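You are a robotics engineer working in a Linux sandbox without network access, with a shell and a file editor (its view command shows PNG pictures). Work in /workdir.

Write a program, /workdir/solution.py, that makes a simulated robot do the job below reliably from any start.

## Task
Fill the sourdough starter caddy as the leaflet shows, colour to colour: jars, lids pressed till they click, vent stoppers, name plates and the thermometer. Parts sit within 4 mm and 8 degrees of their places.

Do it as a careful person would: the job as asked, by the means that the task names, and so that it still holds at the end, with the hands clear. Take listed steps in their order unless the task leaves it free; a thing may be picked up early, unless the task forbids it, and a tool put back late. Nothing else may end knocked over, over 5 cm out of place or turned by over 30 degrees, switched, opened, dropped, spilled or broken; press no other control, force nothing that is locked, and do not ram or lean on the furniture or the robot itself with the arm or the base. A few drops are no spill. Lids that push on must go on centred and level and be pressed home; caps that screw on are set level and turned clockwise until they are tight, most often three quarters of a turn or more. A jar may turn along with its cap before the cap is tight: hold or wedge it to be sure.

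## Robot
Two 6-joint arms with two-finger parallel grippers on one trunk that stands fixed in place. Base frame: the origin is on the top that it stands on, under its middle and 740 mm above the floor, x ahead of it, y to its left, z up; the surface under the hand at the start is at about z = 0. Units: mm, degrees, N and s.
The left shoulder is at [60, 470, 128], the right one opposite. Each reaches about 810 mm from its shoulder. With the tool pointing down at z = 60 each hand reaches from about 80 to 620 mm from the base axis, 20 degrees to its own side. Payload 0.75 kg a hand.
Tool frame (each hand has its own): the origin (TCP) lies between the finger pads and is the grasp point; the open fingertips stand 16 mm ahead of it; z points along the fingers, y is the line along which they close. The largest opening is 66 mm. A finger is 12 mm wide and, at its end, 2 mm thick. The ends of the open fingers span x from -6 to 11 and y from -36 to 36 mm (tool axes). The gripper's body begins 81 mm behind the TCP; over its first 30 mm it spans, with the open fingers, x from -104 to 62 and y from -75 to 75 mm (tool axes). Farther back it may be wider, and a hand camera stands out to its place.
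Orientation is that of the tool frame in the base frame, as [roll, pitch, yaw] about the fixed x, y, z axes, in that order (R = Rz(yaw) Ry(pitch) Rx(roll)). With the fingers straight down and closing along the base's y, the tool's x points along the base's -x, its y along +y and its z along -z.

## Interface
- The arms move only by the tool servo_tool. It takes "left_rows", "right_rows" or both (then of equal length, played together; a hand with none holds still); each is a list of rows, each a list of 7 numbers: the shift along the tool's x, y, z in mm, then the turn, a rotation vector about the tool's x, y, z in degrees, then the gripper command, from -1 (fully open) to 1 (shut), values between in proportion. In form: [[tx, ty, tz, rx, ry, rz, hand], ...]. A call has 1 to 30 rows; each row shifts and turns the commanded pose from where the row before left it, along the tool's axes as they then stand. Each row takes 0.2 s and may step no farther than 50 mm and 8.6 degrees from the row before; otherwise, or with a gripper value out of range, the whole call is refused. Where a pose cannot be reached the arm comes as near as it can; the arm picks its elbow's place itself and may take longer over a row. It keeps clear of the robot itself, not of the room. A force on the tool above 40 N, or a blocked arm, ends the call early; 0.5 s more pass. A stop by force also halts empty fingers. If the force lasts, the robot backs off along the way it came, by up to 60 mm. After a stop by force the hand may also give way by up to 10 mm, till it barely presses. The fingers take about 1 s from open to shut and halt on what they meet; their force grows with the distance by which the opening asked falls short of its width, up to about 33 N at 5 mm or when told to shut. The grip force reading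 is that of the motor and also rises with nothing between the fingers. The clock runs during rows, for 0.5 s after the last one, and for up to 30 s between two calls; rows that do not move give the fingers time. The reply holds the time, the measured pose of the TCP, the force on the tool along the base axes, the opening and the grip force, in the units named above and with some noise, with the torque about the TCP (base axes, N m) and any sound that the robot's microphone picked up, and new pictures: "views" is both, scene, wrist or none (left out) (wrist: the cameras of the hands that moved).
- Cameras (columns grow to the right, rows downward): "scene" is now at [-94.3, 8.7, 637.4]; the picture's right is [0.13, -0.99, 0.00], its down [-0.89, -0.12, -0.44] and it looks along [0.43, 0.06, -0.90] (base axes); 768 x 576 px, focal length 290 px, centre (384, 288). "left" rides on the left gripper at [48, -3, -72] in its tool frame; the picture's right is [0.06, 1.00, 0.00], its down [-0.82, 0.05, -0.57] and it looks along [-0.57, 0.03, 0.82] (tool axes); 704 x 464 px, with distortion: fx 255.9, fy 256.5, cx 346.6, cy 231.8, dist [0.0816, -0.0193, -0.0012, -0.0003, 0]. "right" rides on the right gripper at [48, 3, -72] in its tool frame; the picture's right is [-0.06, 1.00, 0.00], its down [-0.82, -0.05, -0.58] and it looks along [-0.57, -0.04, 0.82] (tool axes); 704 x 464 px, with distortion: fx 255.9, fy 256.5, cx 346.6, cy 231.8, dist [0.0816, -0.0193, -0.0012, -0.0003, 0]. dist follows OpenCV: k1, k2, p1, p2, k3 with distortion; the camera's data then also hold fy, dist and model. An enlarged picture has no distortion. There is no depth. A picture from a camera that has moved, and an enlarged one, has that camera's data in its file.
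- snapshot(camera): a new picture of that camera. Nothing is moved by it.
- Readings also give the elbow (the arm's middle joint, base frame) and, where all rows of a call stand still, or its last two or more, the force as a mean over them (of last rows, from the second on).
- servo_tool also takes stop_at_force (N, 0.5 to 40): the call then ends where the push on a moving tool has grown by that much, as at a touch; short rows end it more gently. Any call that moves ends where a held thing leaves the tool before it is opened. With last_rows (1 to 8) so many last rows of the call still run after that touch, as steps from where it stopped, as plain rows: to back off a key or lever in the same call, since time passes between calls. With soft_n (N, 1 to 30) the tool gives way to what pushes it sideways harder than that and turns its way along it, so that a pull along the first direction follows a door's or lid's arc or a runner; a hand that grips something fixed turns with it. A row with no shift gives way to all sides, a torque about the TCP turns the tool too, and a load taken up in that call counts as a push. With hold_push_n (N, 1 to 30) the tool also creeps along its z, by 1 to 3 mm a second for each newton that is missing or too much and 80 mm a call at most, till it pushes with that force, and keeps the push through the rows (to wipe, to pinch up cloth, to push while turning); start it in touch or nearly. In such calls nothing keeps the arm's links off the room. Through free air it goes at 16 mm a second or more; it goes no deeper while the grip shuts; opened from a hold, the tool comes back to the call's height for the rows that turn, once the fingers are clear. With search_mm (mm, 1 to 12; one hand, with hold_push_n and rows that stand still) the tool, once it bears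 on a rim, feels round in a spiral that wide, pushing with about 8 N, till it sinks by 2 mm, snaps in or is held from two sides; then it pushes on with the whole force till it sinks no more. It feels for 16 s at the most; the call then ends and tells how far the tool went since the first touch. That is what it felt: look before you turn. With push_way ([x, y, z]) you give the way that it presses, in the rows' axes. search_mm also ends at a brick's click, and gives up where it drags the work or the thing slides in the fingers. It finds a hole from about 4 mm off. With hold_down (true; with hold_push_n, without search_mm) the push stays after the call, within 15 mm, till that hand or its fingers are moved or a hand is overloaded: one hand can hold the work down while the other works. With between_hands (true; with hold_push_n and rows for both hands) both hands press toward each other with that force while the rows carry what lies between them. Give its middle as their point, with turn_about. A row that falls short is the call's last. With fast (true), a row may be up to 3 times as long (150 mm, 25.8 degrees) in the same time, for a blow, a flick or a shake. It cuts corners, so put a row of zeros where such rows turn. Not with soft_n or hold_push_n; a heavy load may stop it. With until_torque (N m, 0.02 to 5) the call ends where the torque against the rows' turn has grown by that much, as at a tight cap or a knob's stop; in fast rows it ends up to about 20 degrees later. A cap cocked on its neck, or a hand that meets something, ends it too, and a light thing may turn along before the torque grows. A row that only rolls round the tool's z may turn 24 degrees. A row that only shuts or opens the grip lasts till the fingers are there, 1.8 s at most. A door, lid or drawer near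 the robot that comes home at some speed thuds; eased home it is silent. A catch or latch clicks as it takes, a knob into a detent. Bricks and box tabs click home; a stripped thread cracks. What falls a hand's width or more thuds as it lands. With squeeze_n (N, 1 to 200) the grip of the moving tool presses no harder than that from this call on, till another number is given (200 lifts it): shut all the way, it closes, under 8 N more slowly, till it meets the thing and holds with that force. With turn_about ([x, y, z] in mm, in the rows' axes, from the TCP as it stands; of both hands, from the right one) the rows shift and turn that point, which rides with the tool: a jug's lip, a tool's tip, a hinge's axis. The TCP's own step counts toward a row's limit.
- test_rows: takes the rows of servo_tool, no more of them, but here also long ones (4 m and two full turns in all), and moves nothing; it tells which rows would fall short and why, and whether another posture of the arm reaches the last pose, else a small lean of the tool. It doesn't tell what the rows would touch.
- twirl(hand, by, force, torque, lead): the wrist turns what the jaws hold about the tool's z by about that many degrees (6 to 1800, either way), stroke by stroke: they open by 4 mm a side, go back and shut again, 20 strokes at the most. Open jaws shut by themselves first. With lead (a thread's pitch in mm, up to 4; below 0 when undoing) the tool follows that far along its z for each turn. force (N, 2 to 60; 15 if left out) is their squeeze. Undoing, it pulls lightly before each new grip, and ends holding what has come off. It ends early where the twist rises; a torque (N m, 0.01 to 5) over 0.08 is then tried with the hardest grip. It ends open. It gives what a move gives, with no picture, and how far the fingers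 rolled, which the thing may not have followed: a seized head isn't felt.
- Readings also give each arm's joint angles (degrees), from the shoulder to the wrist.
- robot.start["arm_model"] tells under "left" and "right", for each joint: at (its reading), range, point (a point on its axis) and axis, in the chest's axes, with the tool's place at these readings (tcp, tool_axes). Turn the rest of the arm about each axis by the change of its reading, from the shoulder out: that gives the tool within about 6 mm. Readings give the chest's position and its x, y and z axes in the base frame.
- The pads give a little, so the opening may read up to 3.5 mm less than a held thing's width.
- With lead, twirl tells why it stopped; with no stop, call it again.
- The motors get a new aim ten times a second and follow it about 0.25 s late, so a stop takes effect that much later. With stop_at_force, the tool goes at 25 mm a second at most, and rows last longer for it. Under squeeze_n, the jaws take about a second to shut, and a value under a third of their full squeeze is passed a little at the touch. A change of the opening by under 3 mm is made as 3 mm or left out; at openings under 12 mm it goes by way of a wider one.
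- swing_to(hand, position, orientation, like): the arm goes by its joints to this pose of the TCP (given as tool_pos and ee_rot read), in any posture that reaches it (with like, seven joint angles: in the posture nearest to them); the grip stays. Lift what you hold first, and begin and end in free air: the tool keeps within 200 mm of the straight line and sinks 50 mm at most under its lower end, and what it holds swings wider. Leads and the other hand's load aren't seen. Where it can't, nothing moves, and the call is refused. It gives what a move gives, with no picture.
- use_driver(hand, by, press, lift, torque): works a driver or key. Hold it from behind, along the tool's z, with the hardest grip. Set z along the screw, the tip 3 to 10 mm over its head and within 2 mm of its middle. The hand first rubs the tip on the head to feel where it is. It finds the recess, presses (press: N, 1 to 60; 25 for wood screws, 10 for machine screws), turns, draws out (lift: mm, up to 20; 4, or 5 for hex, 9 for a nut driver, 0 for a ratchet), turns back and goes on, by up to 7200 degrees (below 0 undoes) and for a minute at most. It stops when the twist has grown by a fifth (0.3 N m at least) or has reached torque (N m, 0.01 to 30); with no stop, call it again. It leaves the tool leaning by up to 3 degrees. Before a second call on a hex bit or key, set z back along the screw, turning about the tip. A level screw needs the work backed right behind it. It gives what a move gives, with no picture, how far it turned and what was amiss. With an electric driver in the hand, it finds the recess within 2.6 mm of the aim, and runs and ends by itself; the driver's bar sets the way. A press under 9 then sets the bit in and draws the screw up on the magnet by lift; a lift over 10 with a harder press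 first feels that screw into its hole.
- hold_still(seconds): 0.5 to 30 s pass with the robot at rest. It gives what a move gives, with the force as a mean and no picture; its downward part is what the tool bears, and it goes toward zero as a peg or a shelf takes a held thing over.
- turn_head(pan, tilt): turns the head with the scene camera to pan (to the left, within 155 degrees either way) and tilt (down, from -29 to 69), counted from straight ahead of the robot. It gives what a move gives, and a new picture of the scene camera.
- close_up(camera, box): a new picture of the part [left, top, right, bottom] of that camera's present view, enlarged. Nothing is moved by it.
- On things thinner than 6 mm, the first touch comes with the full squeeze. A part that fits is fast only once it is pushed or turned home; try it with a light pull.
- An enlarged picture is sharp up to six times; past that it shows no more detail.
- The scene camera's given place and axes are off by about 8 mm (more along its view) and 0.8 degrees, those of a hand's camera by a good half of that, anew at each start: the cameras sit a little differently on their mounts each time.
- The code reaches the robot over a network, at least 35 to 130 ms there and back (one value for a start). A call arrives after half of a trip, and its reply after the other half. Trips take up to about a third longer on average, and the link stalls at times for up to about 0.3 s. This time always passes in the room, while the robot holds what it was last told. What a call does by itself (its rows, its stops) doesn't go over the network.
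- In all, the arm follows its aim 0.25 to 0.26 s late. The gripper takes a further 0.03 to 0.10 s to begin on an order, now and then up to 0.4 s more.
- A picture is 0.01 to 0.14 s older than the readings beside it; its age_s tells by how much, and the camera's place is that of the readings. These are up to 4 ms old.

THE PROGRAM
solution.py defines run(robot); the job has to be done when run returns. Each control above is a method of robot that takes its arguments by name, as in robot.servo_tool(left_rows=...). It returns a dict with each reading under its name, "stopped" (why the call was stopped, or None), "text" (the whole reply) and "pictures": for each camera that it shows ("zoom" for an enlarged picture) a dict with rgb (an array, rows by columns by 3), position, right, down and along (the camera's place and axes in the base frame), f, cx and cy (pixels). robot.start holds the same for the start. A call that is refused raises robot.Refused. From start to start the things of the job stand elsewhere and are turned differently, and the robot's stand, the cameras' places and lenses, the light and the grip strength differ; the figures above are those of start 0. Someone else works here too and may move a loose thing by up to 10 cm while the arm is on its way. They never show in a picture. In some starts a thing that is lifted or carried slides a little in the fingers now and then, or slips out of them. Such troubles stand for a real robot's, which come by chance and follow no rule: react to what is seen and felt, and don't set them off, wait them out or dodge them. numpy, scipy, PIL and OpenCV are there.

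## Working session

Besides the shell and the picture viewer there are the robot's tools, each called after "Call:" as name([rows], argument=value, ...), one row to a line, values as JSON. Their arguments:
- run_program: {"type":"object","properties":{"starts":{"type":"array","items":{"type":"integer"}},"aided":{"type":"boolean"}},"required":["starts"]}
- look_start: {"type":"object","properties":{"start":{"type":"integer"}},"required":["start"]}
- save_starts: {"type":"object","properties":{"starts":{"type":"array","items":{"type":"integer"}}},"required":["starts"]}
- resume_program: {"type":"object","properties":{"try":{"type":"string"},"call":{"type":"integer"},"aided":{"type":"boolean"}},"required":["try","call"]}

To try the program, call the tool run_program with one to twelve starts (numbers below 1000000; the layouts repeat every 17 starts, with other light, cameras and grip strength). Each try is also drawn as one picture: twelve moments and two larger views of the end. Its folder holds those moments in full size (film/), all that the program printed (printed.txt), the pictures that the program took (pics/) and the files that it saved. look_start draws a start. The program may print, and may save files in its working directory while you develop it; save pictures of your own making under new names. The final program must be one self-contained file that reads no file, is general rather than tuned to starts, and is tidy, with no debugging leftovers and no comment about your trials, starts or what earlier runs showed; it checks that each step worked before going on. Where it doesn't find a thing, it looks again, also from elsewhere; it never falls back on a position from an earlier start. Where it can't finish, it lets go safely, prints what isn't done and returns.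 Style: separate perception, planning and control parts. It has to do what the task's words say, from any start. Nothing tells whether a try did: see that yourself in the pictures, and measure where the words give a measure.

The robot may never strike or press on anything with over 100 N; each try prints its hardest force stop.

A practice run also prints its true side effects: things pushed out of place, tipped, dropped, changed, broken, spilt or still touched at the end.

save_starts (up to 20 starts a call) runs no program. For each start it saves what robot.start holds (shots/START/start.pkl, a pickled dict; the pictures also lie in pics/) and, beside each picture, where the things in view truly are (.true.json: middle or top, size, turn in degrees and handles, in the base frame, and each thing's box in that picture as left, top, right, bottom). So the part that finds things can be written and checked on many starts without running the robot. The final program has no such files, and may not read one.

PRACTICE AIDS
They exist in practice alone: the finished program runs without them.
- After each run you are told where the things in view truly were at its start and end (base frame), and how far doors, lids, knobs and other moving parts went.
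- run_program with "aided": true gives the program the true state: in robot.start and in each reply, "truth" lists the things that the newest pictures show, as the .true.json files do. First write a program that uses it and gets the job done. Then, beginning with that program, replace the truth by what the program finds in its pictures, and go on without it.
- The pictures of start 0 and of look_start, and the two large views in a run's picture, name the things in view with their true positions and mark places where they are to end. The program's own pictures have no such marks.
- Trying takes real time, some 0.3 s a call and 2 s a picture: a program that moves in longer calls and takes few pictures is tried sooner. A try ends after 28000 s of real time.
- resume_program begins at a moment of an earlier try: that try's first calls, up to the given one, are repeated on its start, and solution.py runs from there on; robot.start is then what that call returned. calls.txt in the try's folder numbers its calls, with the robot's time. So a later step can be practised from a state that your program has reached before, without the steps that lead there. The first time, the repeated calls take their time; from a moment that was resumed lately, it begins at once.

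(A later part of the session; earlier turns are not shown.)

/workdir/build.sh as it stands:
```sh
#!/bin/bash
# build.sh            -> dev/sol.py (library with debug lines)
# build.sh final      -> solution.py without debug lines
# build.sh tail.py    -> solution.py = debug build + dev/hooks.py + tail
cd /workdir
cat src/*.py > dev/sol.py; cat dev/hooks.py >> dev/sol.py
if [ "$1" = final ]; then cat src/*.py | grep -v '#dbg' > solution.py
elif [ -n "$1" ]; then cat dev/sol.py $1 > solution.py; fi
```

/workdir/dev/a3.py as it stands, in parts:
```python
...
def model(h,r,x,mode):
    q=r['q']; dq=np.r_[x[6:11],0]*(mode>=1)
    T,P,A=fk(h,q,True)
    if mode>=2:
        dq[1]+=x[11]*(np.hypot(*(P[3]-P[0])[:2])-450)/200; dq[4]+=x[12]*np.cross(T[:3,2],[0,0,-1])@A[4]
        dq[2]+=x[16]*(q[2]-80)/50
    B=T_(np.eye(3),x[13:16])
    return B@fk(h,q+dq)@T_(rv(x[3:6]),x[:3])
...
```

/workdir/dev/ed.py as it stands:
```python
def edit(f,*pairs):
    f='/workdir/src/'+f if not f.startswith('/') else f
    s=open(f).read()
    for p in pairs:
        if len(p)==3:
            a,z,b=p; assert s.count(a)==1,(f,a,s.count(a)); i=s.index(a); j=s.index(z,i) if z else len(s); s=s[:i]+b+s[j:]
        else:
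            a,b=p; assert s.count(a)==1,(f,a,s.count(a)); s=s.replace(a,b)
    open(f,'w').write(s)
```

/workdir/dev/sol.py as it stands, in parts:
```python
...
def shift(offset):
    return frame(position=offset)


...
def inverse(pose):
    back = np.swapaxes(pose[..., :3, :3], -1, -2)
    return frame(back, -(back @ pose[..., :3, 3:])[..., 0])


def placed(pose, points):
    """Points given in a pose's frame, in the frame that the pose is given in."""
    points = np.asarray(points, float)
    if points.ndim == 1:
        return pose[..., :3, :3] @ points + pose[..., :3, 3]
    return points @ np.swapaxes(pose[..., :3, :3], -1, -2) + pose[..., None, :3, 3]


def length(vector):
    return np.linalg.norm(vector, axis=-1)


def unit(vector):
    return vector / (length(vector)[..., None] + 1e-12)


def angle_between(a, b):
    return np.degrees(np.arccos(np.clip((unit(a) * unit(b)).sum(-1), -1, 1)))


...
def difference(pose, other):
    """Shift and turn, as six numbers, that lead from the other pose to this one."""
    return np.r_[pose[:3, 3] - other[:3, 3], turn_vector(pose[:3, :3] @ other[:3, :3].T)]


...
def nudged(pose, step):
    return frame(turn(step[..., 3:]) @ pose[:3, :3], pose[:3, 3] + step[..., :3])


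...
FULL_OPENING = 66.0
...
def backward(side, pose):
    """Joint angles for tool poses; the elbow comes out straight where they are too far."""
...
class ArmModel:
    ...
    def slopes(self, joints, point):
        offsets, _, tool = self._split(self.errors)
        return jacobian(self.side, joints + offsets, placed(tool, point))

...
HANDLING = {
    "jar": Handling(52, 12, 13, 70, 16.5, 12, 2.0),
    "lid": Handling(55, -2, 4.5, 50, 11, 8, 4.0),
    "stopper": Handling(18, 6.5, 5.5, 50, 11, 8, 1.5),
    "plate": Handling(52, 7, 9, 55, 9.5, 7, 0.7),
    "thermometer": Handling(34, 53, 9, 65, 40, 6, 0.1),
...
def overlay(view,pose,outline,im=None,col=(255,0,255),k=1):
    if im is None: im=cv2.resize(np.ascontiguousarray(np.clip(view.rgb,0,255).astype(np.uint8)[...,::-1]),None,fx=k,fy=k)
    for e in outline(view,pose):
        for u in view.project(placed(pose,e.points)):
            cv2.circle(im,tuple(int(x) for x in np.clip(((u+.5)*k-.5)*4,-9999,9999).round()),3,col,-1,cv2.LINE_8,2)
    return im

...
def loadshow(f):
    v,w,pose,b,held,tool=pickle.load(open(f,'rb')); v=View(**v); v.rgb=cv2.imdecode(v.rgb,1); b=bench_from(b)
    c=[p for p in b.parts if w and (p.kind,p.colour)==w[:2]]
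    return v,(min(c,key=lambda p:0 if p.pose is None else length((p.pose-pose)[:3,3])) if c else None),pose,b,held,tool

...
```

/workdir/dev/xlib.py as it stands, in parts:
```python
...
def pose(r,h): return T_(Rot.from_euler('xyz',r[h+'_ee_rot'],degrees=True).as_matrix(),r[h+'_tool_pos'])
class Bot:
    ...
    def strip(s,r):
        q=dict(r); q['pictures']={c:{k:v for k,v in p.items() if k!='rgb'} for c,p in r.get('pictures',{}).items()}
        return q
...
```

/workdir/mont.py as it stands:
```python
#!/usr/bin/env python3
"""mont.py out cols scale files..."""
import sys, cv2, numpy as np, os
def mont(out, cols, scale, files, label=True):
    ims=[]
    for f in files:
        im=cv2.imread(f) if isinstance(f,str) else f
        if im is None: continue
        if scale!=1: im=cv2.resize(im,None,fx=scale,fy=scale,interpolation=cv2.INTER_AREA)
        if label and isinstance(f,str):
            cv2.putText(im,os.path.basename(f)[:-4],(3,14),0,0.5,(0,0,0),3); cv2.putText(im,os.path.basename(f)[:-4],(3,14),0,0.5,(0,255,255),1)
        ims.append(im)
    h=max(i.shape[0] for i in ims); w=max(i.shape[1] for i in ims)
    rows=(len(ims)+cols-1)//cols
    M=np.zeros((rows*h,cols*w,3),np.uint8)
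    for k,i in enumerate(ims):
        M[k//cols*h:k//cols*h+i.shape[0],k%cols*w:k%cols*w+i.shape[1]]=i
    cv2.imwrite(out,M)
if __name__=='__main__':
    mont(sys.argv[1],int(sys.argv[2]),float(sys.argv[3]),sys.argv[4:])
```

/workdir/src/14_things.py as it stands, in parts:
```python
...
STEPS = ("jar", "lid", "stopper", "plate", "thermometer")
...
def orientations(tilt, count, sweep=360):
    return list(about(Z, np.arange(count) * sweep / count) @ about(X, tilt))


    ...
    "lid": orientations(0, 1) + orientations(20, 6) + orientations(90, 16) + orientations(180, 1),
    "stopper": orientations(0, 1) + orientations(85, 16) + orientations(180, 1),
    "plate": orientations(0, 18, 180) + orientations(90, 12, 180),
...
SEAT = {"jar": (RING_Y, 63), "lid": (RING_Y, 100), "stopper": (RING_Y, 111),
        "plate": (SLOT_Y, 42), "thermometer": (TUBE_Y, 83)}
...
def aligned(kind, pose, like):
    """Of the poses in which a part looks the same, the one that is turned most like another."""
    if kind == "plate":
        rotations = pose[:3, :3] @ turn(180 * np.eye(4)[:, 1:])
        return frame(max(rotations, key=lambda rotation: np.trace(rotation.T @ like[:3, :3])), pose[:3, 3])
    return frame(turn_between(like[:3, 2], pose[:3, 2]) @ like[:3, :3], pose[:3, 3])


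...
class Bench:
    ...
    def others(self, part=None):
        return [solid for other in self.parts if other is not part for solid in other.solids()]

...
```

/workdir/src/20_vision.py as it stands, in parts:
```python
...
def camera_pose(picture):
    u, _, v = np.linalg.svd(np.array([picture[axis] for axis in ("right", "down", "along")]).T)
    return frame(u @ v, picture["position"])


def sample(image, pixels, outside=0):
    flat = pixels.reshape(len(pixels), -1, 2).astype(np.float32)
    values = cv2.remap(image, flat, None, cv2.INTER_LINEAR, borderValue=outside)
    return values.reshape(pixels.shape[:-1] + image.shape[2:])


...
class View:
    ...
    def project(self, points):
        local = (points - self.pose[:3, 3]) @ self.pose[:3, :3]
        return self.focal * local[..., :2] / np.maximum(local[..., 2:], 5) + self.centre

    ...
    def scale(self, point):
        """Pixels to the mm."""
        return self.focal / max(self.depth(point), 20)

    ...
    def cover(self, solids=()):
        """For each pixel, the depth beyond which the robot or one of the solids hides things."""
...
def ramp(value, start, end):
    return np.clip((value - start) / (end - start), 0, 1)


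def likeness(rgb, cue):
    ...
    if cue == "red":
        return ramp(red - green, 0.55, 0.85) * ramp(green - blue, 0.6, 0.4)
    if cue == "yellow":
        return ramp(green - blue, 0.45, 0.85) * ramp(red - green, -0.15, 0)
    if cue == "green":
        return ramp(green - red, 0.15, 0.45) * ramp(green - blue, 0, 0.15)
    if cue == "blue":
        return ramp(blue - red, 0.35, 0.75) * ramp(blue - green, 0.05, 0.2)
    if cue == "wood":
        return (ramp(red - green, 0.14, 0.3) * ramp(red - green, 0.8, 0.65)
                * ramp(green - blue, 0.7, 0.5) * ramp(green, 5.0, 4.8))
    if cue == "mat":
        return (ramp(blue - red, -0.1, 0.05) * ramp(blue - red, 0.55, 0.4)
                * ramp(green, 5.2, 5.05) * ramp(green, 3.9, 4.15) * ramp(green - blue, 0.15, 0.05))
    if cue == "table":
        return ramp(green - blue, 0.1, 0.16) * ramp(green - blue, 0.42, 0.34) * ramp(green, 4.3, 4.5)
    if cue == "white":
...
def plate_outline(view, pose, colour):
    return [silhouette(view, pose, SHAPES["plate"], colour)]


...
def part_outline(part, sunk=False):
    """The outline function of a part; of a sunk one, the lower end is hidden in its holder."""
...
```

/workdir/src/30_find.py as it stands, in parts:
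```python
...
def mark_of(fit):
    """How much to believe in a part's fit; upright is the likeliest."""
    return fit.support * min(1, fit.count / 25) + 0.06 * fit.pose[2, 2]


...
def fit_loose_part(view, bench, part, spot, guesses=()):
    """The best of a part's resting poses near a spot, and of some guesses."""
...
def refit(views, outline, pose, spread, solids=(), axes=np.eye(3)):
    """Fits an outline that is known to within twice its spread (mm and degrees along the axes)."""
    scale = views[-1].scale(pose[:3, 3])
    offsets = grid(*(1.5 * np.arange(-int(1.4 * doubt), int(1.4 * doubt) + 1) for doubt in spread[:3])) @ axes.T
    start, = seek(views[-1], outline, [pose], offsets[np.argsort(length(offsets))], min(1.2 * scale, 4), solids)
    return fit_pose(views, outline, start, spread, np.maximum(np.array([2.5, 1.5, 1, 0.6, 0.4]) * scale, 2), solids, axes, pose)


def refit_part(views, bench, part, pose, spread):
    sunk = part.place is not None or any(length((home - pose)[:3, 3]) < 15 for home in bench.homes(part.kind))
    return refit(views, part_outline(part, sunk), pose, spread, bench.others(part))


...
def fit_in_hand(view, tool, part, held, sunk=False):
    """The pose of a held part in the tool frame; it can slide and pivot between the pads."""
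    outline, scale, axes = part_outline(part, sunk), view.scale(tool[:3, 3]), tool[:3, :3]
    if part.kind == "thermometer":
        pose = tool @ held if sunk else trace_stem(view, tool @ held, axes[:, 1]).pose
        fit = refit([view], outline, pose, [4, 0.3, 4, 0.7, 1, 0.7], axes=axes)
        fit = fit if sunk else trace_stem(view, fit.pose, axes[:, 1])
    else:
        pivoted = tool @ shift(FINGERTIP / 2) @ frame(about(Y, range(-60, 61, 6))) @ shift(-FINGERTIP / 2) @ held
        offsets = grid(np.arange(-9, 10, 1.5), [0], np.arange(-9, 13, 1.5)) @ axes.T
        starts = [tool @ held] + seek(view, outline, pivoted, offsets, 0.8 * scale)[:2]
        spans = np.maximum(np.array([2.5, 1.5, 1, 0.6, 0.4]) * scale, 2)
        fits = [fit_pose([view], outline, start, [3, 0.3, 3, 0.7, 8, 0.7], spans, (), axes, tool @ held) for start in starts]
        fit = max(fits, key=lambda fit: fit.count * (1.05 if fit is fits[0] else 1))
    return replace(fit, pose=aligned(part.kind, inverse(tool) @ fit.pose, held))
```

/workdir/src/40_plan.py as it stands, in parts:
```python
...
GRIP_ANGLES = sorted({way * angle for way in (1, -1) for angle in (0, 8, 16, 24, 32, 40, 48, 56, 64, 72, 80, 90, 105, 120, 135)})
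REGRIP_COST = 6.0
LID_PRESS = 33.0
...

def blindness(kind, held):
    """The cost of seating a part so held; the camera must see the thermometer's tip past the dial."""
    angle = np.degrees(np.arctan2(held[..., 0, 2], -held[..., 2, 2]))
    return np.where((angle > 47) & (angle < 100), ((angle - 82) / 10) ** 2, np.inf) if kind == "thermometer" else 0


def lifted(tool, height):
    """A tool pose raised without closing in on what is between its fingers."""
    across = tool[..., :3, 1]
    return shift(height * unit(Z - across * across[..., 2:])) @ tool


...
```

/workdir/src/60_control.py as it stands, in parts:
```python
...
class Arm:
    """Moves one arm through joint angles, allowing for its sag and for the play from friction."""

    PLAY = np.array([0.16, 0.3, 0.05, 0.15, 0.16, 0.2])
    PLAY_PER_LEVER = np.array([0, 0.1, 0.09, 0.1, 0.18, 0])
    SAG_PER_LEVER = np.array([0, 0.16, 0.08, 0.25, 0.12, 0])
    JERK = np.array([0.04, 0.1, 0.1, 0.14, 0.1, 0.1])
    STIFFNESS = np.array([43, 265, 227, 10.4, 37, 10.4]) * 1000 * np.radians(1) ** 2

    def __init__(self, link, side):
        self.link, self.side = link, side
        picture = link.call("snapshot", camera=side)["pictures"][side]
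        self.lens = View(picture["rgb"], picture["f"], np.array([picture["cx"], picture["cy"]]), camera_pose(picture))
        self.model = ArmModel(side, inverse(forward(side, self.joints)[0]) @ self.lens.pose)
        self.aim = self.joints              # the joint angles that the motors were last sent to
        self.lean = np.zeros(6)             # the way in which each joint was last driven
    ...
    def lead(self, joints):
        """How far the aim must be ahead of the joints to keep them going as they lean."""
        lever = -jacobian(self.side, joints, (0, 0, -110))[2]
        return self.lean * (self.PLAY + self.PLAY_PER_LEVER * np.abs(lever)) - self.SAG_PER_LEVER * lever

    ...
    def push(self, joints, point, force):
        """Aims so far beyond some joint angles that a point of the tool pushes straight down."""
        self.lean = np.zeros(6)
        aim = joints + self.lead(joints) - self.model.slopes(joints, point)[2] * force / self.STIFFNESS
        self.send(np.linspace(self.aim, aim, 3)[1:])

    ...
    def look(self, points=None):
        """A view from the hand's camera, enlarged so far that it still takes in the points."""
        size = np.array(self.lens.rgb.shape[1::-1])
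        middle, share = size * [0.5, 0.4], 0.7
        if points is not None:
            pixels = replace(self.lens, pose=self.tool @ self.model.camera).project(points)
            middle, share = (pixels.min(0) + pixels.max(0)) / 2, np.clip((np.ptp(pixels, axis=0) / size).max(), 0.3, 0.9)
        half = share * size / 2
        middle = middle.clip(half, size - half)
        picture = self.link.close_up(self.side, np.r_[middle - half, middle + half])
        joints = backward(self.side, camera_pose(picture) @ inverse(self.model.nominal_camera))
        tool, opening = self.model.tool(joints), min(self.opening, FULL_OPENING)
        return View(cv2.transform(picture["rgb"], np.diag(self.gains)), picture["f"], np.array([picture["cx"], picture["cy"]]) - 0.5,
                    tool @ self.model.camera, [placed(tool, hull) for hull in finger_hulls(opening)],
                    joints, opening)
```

```bash
cd /workdir/dev; python3 - <<'E'
from ed import edit
edit('60_control.py',
('''        joints = backward(self.side, camera_pose(picture) @ inverse(self.model.nominal_camera))
        tool, opening = self.model.tool(joints), min(self.opening, FULL_OPENING)
''','''        tool, opening = self.tool, min(self.opening, FULL_OPENING)
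'''),
('''                    joints, opening)''','''                    self.joints, opening)'''),
('''    STIFFNESS = np.array([43, 265, 227, 10.4, 37, 10.4]) * 1000 * np.radians(1) ** 2''','''    STIFFNESS = np.array([3.0, 4.3, 6.2, 1.1, 3.0, 0.27])       # N m a degree'''),
('''        aim = joints + self.lead(joints) - self.model.slopes(joints, point)[2] * force / self.STIFFNESS
''','''        torques = -force * np.degrees(self.model.slopes(joints, point)[2]) / 1000
        aim = joints + self.lead(joints) + torques / self.STIFFNESS
'''))
E
cat data.py; cat > h1.py <<'E'
from data import *
import re
from multiprocessing import Pool
kind=sys.argv[2]
def cases():
    for run in sorted(glob.glob('../runs/%s*'%sys.argv[1])):
        k=None
        for l in open(run+'/log.txt'):
            if 'TASK' in l: k=[k for k in STEPS if k in l][0]
            if k==kind and 'in hand' in l and ' T[' in l:
                t=np.array(re.findall(r'-?\d+\.?\d*',l.split(' T[')[1]),float)
                if np.abs(t[:3]).max()<25: yield run+'/o/%04d_held.pkl'%int(l.split()[0]),t
def one(c):
    f,t=c; v,part,pose,b,held,tool=loadshow(f); sunk=(tool@held)[2,3]<SEAT[kind][1]+HANDLING[kind].travel+3
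    fit=fit_in_hand(v,tool,part,held,sunk); p=tool@fit.pose
    e=t[:3]+(p-pose)[:3,3]; tl=angle_between(p[:3,2],Z)
    name='../v/h/%s_%s.jpg'%(f.split('start')[1][:3],f[-13:-9]); cv2.imwrite(name,overlay(v,p,part_outline(part)))
    return name,np.r_[t[:3],t[3]-t[4],e,tl-t[4],fit.support,angle_between(v.pose[:3,3]-p[:3,3],p[:3,2])]
if __name__=='__main__':
    os.makedirs('../v/h',exist_ok=True); R=Pool(2).map(one,list(cases())); A=np.array([r[1] for r in R])
    print(len(A),'old',A[:,:4].mean(0),A[:,:4].std(0),'new',A[:,4:9].mean(0),A[:,4:9].std(0))
    bad=np.abs(A[:,6]-1.3)/1.5+np.abs(A[:,7])/3; print('bad',(bad>2.5).sum(),'was',(np.abs(A[:,2]-1.3)/1.5+np.abs(A[:,3])/3>2.5).sum())
    for i in np.argsort(-bad)[:int(os.environ.get('N',6))*3:3]: print(R[i][0][3:],A[i])
E
cd ..; ./build.sh; cd dev; time python3 h1.py 020 plate
python3 - <<'E'
from ed import edit
edit('30_find.py',('''    outline, scale, axes = part_outline(part, sunk), view.scale(tool[:3, 3]), tool[:3, :3]
''','''    outline, scale, axes = part_outline(part, sunk), view.scale(tool[:3, 3]), tool[:3, :3]
    view = replace(view, blinds=[])     # the camera is between the fingers as well, so they hide none of it
'''))
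E
cd ..; ./build.sh; cd dev; python3 h1.py 020 plate
```

```text
import sol
from sol import *
sys.path.insert(0,'/workdir'); from mont import mont
RUNS=sorted(glob.glob('/workdir/runs/00[78]_*'),key=lambda r:int(r.split('start')[1])%17)
def mosaic(n):
    P=[loadpic(RUNS[n]+'/pics/%03d_zoom.png'%i) for i in range(4,10)]
    rgb=np.vstack([np.hstack([p['rgb'] for p in P[k:k+3]]) for k in (0,3)]); p=P[0]
    big=cv2.resize(loadpic(RUNS[n]+'/pics/003_scene.png')['rgb'],None,fx=3,fy=3,interpolation=cv2.INTER_CUBIC); t=int(864-p['cy']); big[t:t+1152]=rgb[:1728-t]
    v=View(big,p['f'],np.array([1152,864])-.5,camera_pose(p))
    c=sample(v.rgb,v.project(grid(range(100,600,10),range(-500,500,10),[0]))).astype(float); c=c[c[:,1]>np.percentile(c[:,1],45)]
    v.rgb=cv2.transform(big,np.diag([185,170,138]/np.median(c,0)))
    return v
def truth(n):
    t=json.load(open('/workdir/shots/%d/pics/000_scene.true.json'%n)); return t['things']
def bgr(rgb): return np.ascontiguousarray(np.clip(rgb,0,255).astype(np.uint8)[...,::-1])
226 old [ 0.   0.1  1.9 -1.5] [1.3 1.3 4.6 3.1] new [ 0.   0.2  1.9 -1.4  0.9] [1.3 1.1 4.6 2.8 0.1]
bad 72 was 71
v/h/112_0965.jpg [ -1.7  11.6  13.4 -14.   -1.2   6.4  15.9 -16.4   0.7  33.2]
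v/h/112_0909.jpg [-0.4 -0.7 19.9 -4.  -0.4 -0.7 19.9 -4.1  0.6  1.6]
v/h/112_0959.jpg [-1.2  3.2 16.8 -7.  -1.2  3.2 16.8 -7.4  0.7 19.4]
v/h/112_0938.jpg [-1.4  1.3 18.5 -2.  -1.4  1.3 18.5 -2.   0.7  4.5]
v/h/112_0703.jpg [-0.4  1.9  8.7 -7.  -0.4  1.9  8.7 -7.   0.9  1.9]
v/h/112_0723.jpg [-1.5  2.   8.7 -5.  -1.5  2.   8.7 -5.2  0.9  1.9]
226 old [ 0.   0.1  1.9 -1.5] [1.3 1.3 4.6 3.1] new [ 0.2  0.1  1.1 -0.7  0.9] [1.2 1.1 3.8 2.2 0.1]
bad 16 was 71
v/h/112_0965.jpg [ -1.7  11.6  13.4 -14.   -1.2   6.4  15.9 -16.4   0.5  33.2]
v/h/112_0956.jpg [ -0.8   1.   16.6 -19.   -1.1   3.7  16.6  -9.5   0.6  22.1]
v/h/112_0935.jpg [-0.3  0.  18.4 -7.  -0.5  2.2 18.5 -3.6  0.6  8.7]
v/h/112_0948.jpg [-0.8  2.4 17.6 -3.  -0.8  2.4 17.6 -2.9  0.6  9.2]
v/h/112_0862.jpg [-0.6 -0.2  9.5  0.  -0.8  1.5  6.   2.4  0.6  4. ]
v/h/110_1310.jpg [ 1.1  0.2 -0.9 -5.   1.2  0.3  0.1 -5.3  0.6  1.8]
real	0m7.713s
user	0m14.064s
sys	0m0.574s
```

```bash
cd /workdir/dev; N=5 python3 h1.py '020_start1[01][04568]' plate | tee /tmp/a;  N=5 python3 h1.py 020 stopper | tee -a /tmp/a; N=3 python3 h1.py 020 lid | tee -a /tmp/a; N=1 python3 h1.py 020 jar | tee -a /tmp/a; N=2 python3 h1.py 020 thermometer | tee -a /tmp/a; cd ..; python3 mont.py v/a.png 4 0.4 $(grep -o "v/h/[^ ]*" /tmp/a)
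```

```text
150 old [ 0.4  0.1  0.1 -1.4] [1.4 0.8 0.9 2.6] new [ 0.6  0.2  0.3 -0.7  0.9] [1.2 0.9 0.7 1.9 0.1]
bad 3 was 33
v/h/110_1251.jpg [ 1.   1.   0.1 -6.   0.9  1.1  0.2 -5.8  1.   2.1]
v/h/110_1356.jpg [ 1.6  1.4 -0.8 -5.   1.6  1.5  0.1 -5.   1.   1.9]
v/h/105_0862.jpg [-0.1  0.6 -2.   0.  -0.   0.6 -1.9  0.6  0.8 28.8]
v/h/110_1257.jpg [ 1.7  0.9 -0.8 -5.   1.7  1.   0.2 -4.6  0.9  1.9]
v/h/110_1351.jpg [ 1.4  1.2 -0.6 -4.   1.3  1.3  0.3 -4.6  1.   1.9]
157 old [-0.1 -0.1 -0.6 -0.7] [1.2 1.  3.1 2.5] new [ 0.   0.  -1.2  0.2  0.8] [1.2 1.  3.4 2.9 0.1]
bad 63 was 51
v/h/104_1160.jpg [  0.6  -0.2  -3.2  -5.    0.1  -2.1 -11.5  -1.4   0.9  15. ]
v/h/106_0596.jpg [ 2.2  1.4 -6.  -3.   2.3  1.5 -7.  -4.5  0.7  7.6]
v/h/110_0963.jpg [ 0.2  1.9 -7.2 -3.   0.1  1.9 -7.2 -2.8  0.8  5.2]
v/h/106_0598.jpg [ 2.1 -0.1 -6.7 -1.   2.  -0.  -7.7  0.8  0.8  7.8]
v/h/114_0543.jpg [-1.2  1.4 -6.9  0.  -1.3  1.4 -7.8 -0.   0.8  7.2]
84 old [-0.1 -0.1  0.7 -1.6] [1.3 1.1 2.6 6.4] new [-0.1 -0.1  0.8 -1.2  0.8] [1.2 1.1 2.1 5.2 0.2]
bad 7 was 7
v/h/104_0313.jpg [  1.3   2.7 -11.  -30.    1.1   2.2  -9.2 -32.7   0.1  17.2]
v/h/104_0725.jpg [  1.4   3.   -5.  -17.    1.5   3.1  -5.7 -15.9   0.3   1.9]
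v/h/105_0378.jpg [-3.   1.1 -1.9  1.  -3.   1.1 -1.8  1.2  0.9 28.9]
178 old [ 0.  -0.2  1.5  0. ] [1.2 0.8 0.7 0.8] new [ 0.  -0.2  1.5  0.   0.7] [1.2 0.8 0.7 0.6 0.1]
bad 0 was 1
v/h/114_0094.jpg [ 4.7  2.2  4.4  0.   4.7  2.2  4.4  0.1  0.8 21.9]
55 old [ 0.8 -0.6  1.8  0. ] [1.2 0.7 0.6 0.7] new [ 0.8 -0.6  1.7 -0.1  0.9] [1.4 0.7 0.6 0.6 0.1]
bad 0 was 0
v/h/106_1827.jpg [-2.9 -1.   2.6  1.  -3.3 -0.7  3.2  0.8  0.9 31.5]
v/h/105_0964.jpg [-1.6  1.   0.4  1.  -1.6  1.1 -0.4 -0.1  0.8 30.8]
```

View /workdir/v/a.png

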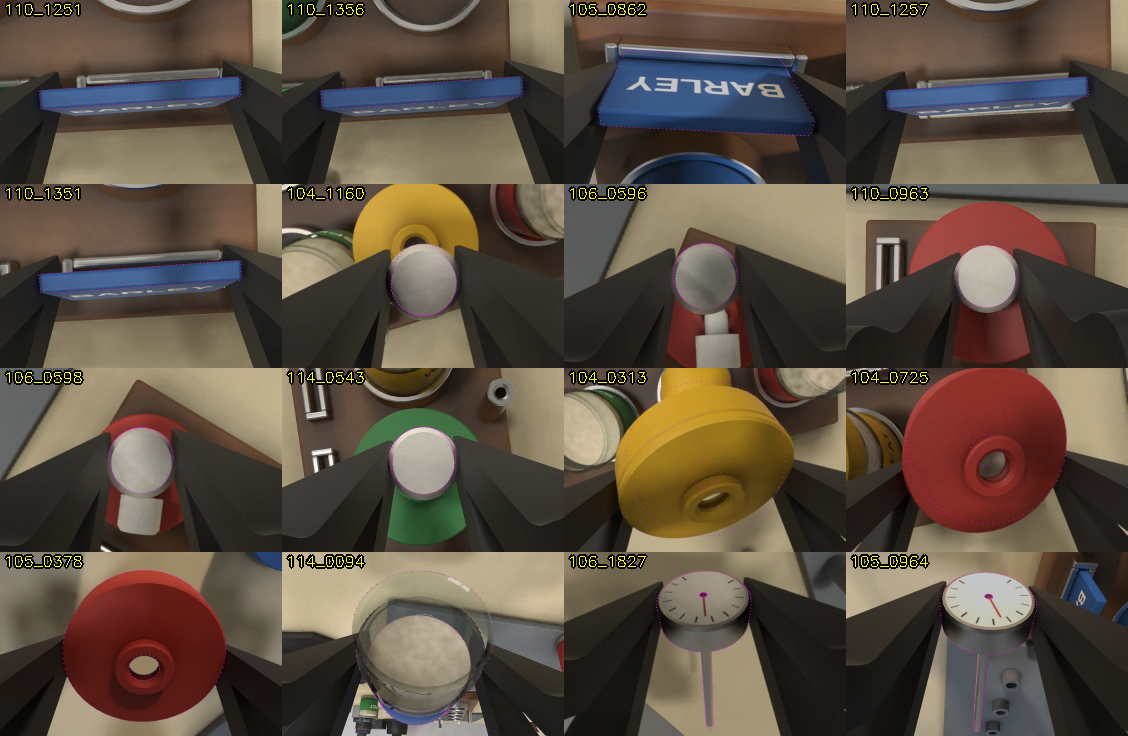

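```bash
cd /workdir/dev; cat >> h1.py <<'E'
    for lo,hi in ((0,5),(5,11),(11,20),(20,35),(35,90)):
        m=(A[:,9]>=lo)&(A[:,9]<hi)
        if m.any(): print(lo,hi,m.sum(),'old z,tilt',A[m,2:4].mean(0),A[m,2:4].std(0),'new',A[m,6:9].mean(0),A[m,6:9].std(0),np.abs(A[m,6:8]).max(0))
E
N=0 python3 h1.py 020 stopper; N=0 python3 h1.py '020_start1[01][04568]' plate;  N=0 python3 h1.py 020 lid; grep -h "in hand" ../runs/020_*/log.txt | awk '{print}' | python3 -c "
import sys,re,numpy as np
for l in sys.stdin:
    d=np.array(re.findall(r'-?\d+\.?\d*',l.split('[')[1]),float)[:6]
    if abs(d[4])>12 and float(l.split()[4])>.8: print(re.sub(' +',' ',l).strip())
" | head -12
```

```text
157 old [-0.1 -0.1 -0.6 -0.7] [1.2 1.  3.1 2.5] new [ 0.   0.  -1.2  0.2  0.8] [1.2 1.  3.4 2.9 0.1]
bad 63 was 51
0 5 30 old z,tilt [-0.7 -0.6] [2.7 2.7] new [-1.  -0.7  0.9] [2.5 1.8 0.1] [7.  3.6]
5 11 38 old z,tilt [-4.6 -1.7] [2.5 2.7] new [-5.8 -0.7  0.8] [1.6 2.9 0. ] [ 8.  10.1]
11 20 10 old z,tilt [0.3 0.4] [2.3 2.8] new [-1.8  3.9  0.8] [3.8 4.8 0.1] [11.5 12.3]
20 35 53 old z,tilt [ 1.1 -0.8] [0.8 1.8] new [0.8 0.2 0.8] [1.  2.  0.1] [2.7 4.9]
35 90 17 old z,tilt [1.3 0.2] [1.8 1. ] new [1.  0.4 0.6] [1.5 0.7 0.1] [2.6 1.8]
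150 old [ 0.4  0.1  0.1 -1.4] [1.4 0.8 0.9 2.6] new [ 0.6  0.2  0.3 -0.7  0.9] [1.2 0.9 0.7 1.9 0.1]
bad 3 was 33
0 5 24 old z,tilt [-0.4 -5. ] [0.4 0.9] new [ 0.5 -4.3  0.9] [0.3 1.3 0.1] [1.  5.8]
5 11 16 old z,tilt [-1.1 -4.4] [0.5 4.8] new [ 0.8 -0.7  0.9] [0.5 1.5 0.1] [1.5 3.2]
20 35 110 old z,tilt [ 0.3 -0.2] [0.8 0.7] new [0.2 0.1 0.9] [0.8 0.9 0.1] [2.3 4.6]
84 old [-0.1 -0.1  0.7 -1.6] [1.3 1.1 2.6 6.4] new [-0.1 -0.1  0.8 -1.2  0.8] [1.2 1.1 2.1 5.2 0.2]
bad 7 was 7
0 5 10 old z,tilt [-0.4 -4.5] [2.1 9. ] new [-0.5 -4.1  0.7] [2.4 7.9 0.2] [ 5.7 23.2]
5 11 5 old z,tilt [ 1.7 -0.2] [0.5 1. ] new [ 1.7 -0.4  0.8] [0.5 1.1 0.1] [2.5 2.5]
11 20 14 old z,tilt [-0.3 -3.4] [3.5 8.7] new [-0.3 -3.6  0.8] [3.4 9.3 0.2] [ 9.2 32.7]
20 35 39 old z,tilt [ 1.3 -0.1] [1.2 1.6] new [1.4 0.1 0.8] [1.  1.3 0.1] [3.1 6.3]
35 90 16 old z,tilt [ 0.2 -2.4] [4.  8.7] new [ 0.9 -0.6  0.8] [1.5 2.5 0.2] [ 4.2 10.2]
304 t382 in hand 0.92 83.00 [-1.5 0.1 -6.7 0.6 44.5 0. ] w 53.20 T?
936 t1047 in hand 0.81 61.20 [ 6.6 -0. -6.1 0.1 20.2 0.2] w 52.90 T?
```

```bash
cd /workdir/dev; python3 - <<'E'
from ed import edit
edit('30_find.py',('''    view = replace(view, blinds=[])     # the camera is between the fingers as well, so they hide none of it
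''','''    if part.kind != "stopper":      # the fingers hide nothing that is between them, but they shade a stopper's sides
        view = replace(view, blinds=[])
'''),
('''    return replace(fit, pose=aligned(part.kind, inverse(tool) @ fit.pose, held))''',
'''    return replace(fit, pose=aligned(part.kind, inverse(tool) @ steadied(view, part, fit.pose, tool @ held), held))'''),
('''def refit_part(views''','''def steadied(view, part, pose, expected):
    """Keeps a stopper at its expected distance if it is seen end on, where its chamfer misleads."""
    sight = unit(view.pose[:3, 3] - pose[:3, 3])
    doubt = (part.kind == "stopper") * ramp(angle_between(sight, pose[:3, 2]), 24, 16)
    return shift(doubt * sight * (sight @ (expected - pose)[:3, 3])) @ pose


def refit_part(views'''),
('''    return refit(views, part_outline(part, sunk), pose, spread, bench.others(part))
''','''    fit = refit(views, part_outline(part, sunk), pose, spread, bench.others(part))
    return replace(fit, pose=steadied(views[-1], part, fit.pose, pose))
'''))
edit('14_things.py',('''orientations(85, 16) + orientations(180, 1),''','''orientations(85, 16),'''))
edit('40_plan.py',('''def blindness''','''def lifted''','''def blindness(kind, held):
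    """The cost of seating a part so held that the camera cannot tell where its lower end is."""
    angle = np.degrees(np.arctan2(held[..., 0, 2], -held[..., 2, 2]))
    if kind == "thermometer":
        return np.where((angle > 47) & (angle < 100), ((angle - 82) / 10) ** 2, np.inf)
    return {"stopper": 3, "plate": 9}.get(kind, 0) * ramp(np.abs(angle - END_ON), 15, 3)


'''),('''REGRIP_COST = 6.0''','''END_ON = 30         # the grip angle at which the hand's camera looks along the part's axis
REGRIP_COST = 6.0'''))
E
cd ..; ./build.sh; cd dev; cat > n2.py <<'E'
from data import *
import re
from multiprocessing import Pool
def one(f):
    v,part,pose,b,held,tool=loadshow(f); part.pose=pose
    spot = placed(part.pose, part_outline(part)(v, part.pose)[0].points.mean(0))
    fit=fit_loose_part(v,b,part,spot,[pose]); name='../v/h/n%s_%s.jpg'%(f.split('start')[1][:3],f[-13:-9]); cv2.imwrite(name,overlay(v,fit.pose,part_outline(part)))
    return name[3:],part.kind,round(float(mark_of(fit)),2),round(float(fit.in_sight)),difference(aligned(part.kind,fit.pose,pose),pose)
if __name__=='__main__':
    for r in Pool(2).map(one,['../runs/%s/o/%04d_near.pkl'%(a.split(':')[0],int(a.split(':')[1])) for a in sys.argv[1:]]): print(*r)
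E
python3 n2.py 020_start110:1098 020_start106:1514 020_start104:1370 020_start105:940 020_start106:147 020_start112:341 020_start114:283 020_start106:434 | tee /tmp/a; cd ..; python3 mont.py v/a.png 4 0.4 $(grep -o "v/h/[^ ]*" /tmp/a)
```

```text
v/h/n110_1098.jpg plate 0.54 130 [ 0.4 -0.7 -0.4  0.   0.   0.3]
v/h/n106_1514.jpg plate 0.57 130 [ 2.  -1.1  0.1  0.1 -0.1 -0. ]
v/h/n104_1370.jpg thermometer 0.58 128 [-44.  -63.7  -1.2 -23.8   5.2 103.9]
v/h/n105_0940.jpg thermometer 0.54 154 [ 6.7  3.1 -1.4 -1.1  0.3 -2.8]
v/h/n106_0147.jpg jar 0.31 144 [-36.5  12.2   1.5 -11.8 -43.6 -12.9]
v/h/n112_0341.jpg lid 0.08 111 [ 10.4 -20.3  -0.8   1.    2.8   0. ]
v/h/n114_0283.jpg lid 0.06 106 [ 20.1 -20.   -0.2  -0.5   1.   -0. ]
v/h/n106_0434.jpg stopper 1.06 130 [  0.1  -0.6   0.4  -4.6 179.3  -0.2]
```

View /workdir/v/a.png

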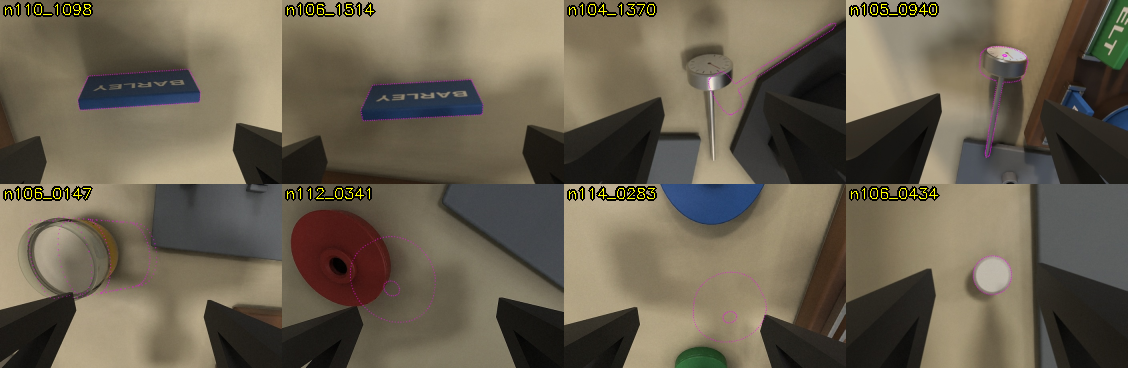

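```bash
cd /workdir/dev; python3 - <<'E'
from data import *
np.set_printoptions(precision=2)
for f in ('020_start110/o/1098','020_start106/o/1514'):
    v,part,pose,b,held,tool=loadshow('../runs/%s_near.pkl'%f)
    for p in ([20,0,18],[22,-2.5,-12],[22,2.5,-12],[-22,0,-14]):
        c=sample(cv2.blur(v.rgb,(5,5)),v.project(placed(pose,[p])))[0]; l=np.log(c+8.); print(c,l[2]-l[0],l[2]-l[1])
# colour statistics of parts in hand views
import collections
D=collections.defaultdict(list)
for f in glob.glob('../runs/020*/o/*_second.pkl'):
    v,part,pose,b,held,tool=loadshow(f)
    if part.kind in('lid','plate'):
        e=part_outline(part)(v,pose)[0]; l=np.log(sample(cv2.blur(v.rgb,(3,3)),v.project(placed(pose,e.points))+6*e.normals)+8.); ok=sample(v.cover(),v.project(placed(pose,e.points)))>5e3
        D[part.colour].append(l[ok])
for k in D:
    l=np.concatenate(D[k]); print(k,'r-g',np.percentile(l[:,0]-l[:,1],[1,5,50,95,99]),'g-b',np.percentile(l[:,1]-l[:,2],[1,5,50,95,99]),'b-r',np.percentile(l[:,2]-l[:,0],[1,5,50,95,99]))
E
ls ../runs/0{17,18,19,20}*/o/*near.pkl | wc -l
```

```text
[ 47  69 107] 0.737598943130779 0.40112670650956606
[81 80 77] -0.04598511324182297 -0.03468555798789019
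[42 48 57] 0.26236426446749084 0.14903557916048715
[35 42 52] 0.33314444652853803 0.18232155679395445
[29 46 72] 0.7711087220296569 0.3930425881096067
[62 59 53] -0.137621377876048 -0.09381875521765437
[36 45 56] 0.3746934494414105 0.18859116980754953
[45 55 67] 0.34719619998418816 0.17435338714477755
yellow r-g [0.   0.02 0.25 0.28 0.3 ] g-b [0.02 0.03 1.12 1.46 1.62] b-r [-1.91 -1.74 -1.37 -0.06 -0.03]
blue r-g [-0.54 -0.51 -0.38 -0.02  0.  ] g-b [-0.5  -0.48 -0.41 -0.03 -0.02] b-r [0.03 0.05 0.79 0.98 1.  ]
green r-g [-0.69 -0.66 -0.53 -0.02  0.08] g-b [0.   0.01 0.5  0.63 0.66] b-r [-0.27 -0.17  0.03  0.1   0.13]
red r-g [0.01 0.03 0.92 1.05 1.14] g-b [-0.03 -0.02  0.12  0.2   0.25] b-r [-1.36 -1.23 -1.05 -0.02  0.  ]
289ls: cannot access '../runs/017*/o/*near.pkl': No such file or directory
```

```bash
cd /workdir/dev; python3 - <<'E'
from ed import edit
edit('20_vision.py',('''    if cue == "wood":''','''    if cue == "shaded blue":
        return ramp(blue - red, 0.1, 0.75) * ramp(blue - green, 0.05, 0.2)
    if cue == "wood":'''),
('''SHAPES["plate"], colour)]''','''SHAPES["plate"], "shaded blue" if colour == "blue" else colour)]'''))
E
cd ..; ./build.sh; cd dev; python3 n2.py 020_start110:1098 020_start106:1514; cat > n3.py <<'E'
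from data import *
from multiprocessing import Pool
def one(f):
    v,part,pose,b,held,tool=loadshow(f)
    if part.kind!='thermometer': return
    part.pose=pose; out=[]; rng=np.random.default_rng(1); best=None
    for k in range(5):
        part.pose=nudged(pose,rng.normal(size=6)*[4,4,0,0,0,2])
        spot = placed(part.pose, part_outline(part)(v, part.pose)[0].points.mean(0))
        t=time.time(); fit=fit_loose_part(v,b,part,spot,[part.pose]) if not hasattr(sol,'fit_nearby') else fit_nearby(v,b,part); out.append(fit); t=time.time()-t
    best=max(out,key=mark_of); name='../v/h/n%s_%s.jpg'%(f.split('/')[2][-3:],f[-13:-9]); cv2.imwrite(name,overlay(v,min(out,key=mark_of).pose,part_outline(part),overlay(v,best.pose,part_outline(part),col=(0,255,0))))
    return name[3:],'%.1fs'%t,' '.join('%.2f/%.0f'%(mark_of(o),length((o.pose-best.pose)[:3,3])) for o in out)
if __name__=='__main__':
    for r in Pool(2).map(one,sorted(glob.glob('../runs/0[12][890]*/o/*near.pkl'))):
        if r: print(*r)
E
python3 n3.py | tee /tmp/a
```

```text
v/h/n110_1098.jpg plate 0.78 130 [ 0.4 -0.7 -0.   0.4  0.1  0.3]
v/h/n106_1514.jpg plate 0.98 130 [ 2.2 -1.1 -0.3 -0.  -0.3 -0.1]
v/h/n001_0086.jpg 0.6s 0.91/0 0.91/0 0.88/1 0.90/0 0.90/2
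v/h/n002_0085.jpg 0.6s 0.88/0 0.87/0 0.89/0 0.89/0 0.90/0
v/h/n003_0085.jpg 0.6s 0.88/0 0.88/0 0.86/3 0.88/0 0.88/0
v/h/n003_0108.jpg 0.6s 0.72/2 0.79/0 0.62/3 0.61/3 0.78/0
v/h/n003_0196.jpg 0.6s 0.73/0 0.69/0 0.60/73 0.74/0 0.62/67
v/h/n003_0219.jpg 0.6s 0.60/5 0.63/72 0.62/72 0.73/0 0.79/0
v/h/n003_0225.jpg 0.6s 0.63/4 0.58/3 0.60/4 0.61/4 0.64/0
v/h/n003_0228.jpg 0.6s 0.67/15 0.62/15 0.65/15 0.79/0 0.73/15
v/h/n003_0251.jpg 0.6s 0.65/10 0.74/0 0.76/0 0.79/0 0.75/0
v/h/n003_0254.jpg 0.6s 0.66/0 0.59/70 0.63/70 0.65/70 0.61/80
v/h/n003_0257.jpg 0.6s 0.70/0 0.68/5 0.60/6 0.61/6 0.62/3
v/h/n003_0260.jpg 0.6s 0.68/0 0.57/18 0.60/2 0.58/18 0.63/18
v/h/n003_0277.jpg 0.6s 0.75/3 0.84/0 0.86/0 0.85/0 0.76/1
v/h/n003_0300.jpg 0.6s 0.78/3 0.80/3 0.75/3 0.79/3 0.90/0
v/h/n006_0085.jpg 0.6s 0.83/0 0.84/0 0.83/0 0.83/0 0.84/0
v/h/n008_0085.jpg 0.6s 0.95/0 0.95/0 0.95/0 0.95/0 0.97/0
v/h/n014_0085.jpg 0.6s 0.83/0 0.83/0 0.83/0 0.81/0 0.81/0
v/h/n014_0088.jpg 0.6s 0.58/13 0.54/96 0.80/0 0.42/92 0.79/0
v/h/n014_0104.jpg 0.6s 0.54/11 0.87/0 0.87/0 0.87/2 0.76/1
v/h/n014_0109.jpg 0.6s 0.94/0 0.93/0 0.92/1 0.92/1 0.94/0
v/h/n014_0175.jpg 0.6s 0.38/84 0.37/12 0.39/15 0.52/22 0.58/0
v/h/n014_0191.jpg 0.6s 0.50/21 0.47/7 0.51/7 0.44/10 0.56/0
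v/h/n014_0208.jpg 0.6s 0.62/5 0.65/0 0.62/3 0.65/0 0.60/2
v/h/n014_0214.jpg 0.6s 0.70/0 0.69/0 0.71/0 0.70/0 0.69/0
v/h/n014_0220.jpg 0.6s 0.69/0 0.70/0 0.68/0 0.71/0 0.72/0
v/h/n014_0229.jpg 0.6s 0.64/4 0.73/0 0.63/4 0.71/0 0.74/0
v/h/n014_0247.jpg 0.6s 0.64/0 0.70/0 0.72/0 0.74/0 0.70/0
v/h/n014_0253.jpg 0.6s 0.68/0 0.68/0 0.70/0 0.70/0 0.71/0
v/h/n018_0085.jpg 0.6s 0.92/0 0.93/0 0.93/0 0.92/0 0.93/0
v/h/n018_0170.jpg 0.6s 0.94/0 0.93/0 0.93/0 0.93/0 0.94/0
v/h/n102_0922.jpg 0.6s 0.89/0 0.89/0 0.89/0 0.89/0 0.89/0
v/h/n102_0945.jpg 0.6s 0.87/0 0.88/0 0.88/0 0.89/0 0.90/0
v/h/n104_1370.jpg 0.7s 0.60/7 0.59/86 0.61/0 0.61/81 0.59/7
v/h/n105_0940.jpg 0.7s 0.88/0 0.88/0 0.88/0 0.88/0 0.88/0
v/h/n105_0956.jpg 0.7s 0.90/0 0.90/0 0.90/0 0.89/0 0.90/0
v/h/n106_1818.jpg 0.7s 0.89/0 0.88/0 0.90/0 0.89/0 0.90/0
v/h/n108_1442.jpg 0.7s 0.86/0 0.87/0 0.86/0 0.85/0 0.84/0
v/h/n110_1405.jpg 0.7s 0.60/8 0.83/0 0.59/9 0.66/9 0.62/10
v/h/n112_1102.jpg 0.7s 0.92/0 0.93/1 0.94/0 0.93/0 0.94/0
v/h/n114_0989.jpg 0.7s 1.01/1 1.01/1 1.01/0 1.01/0 1.01/1
```

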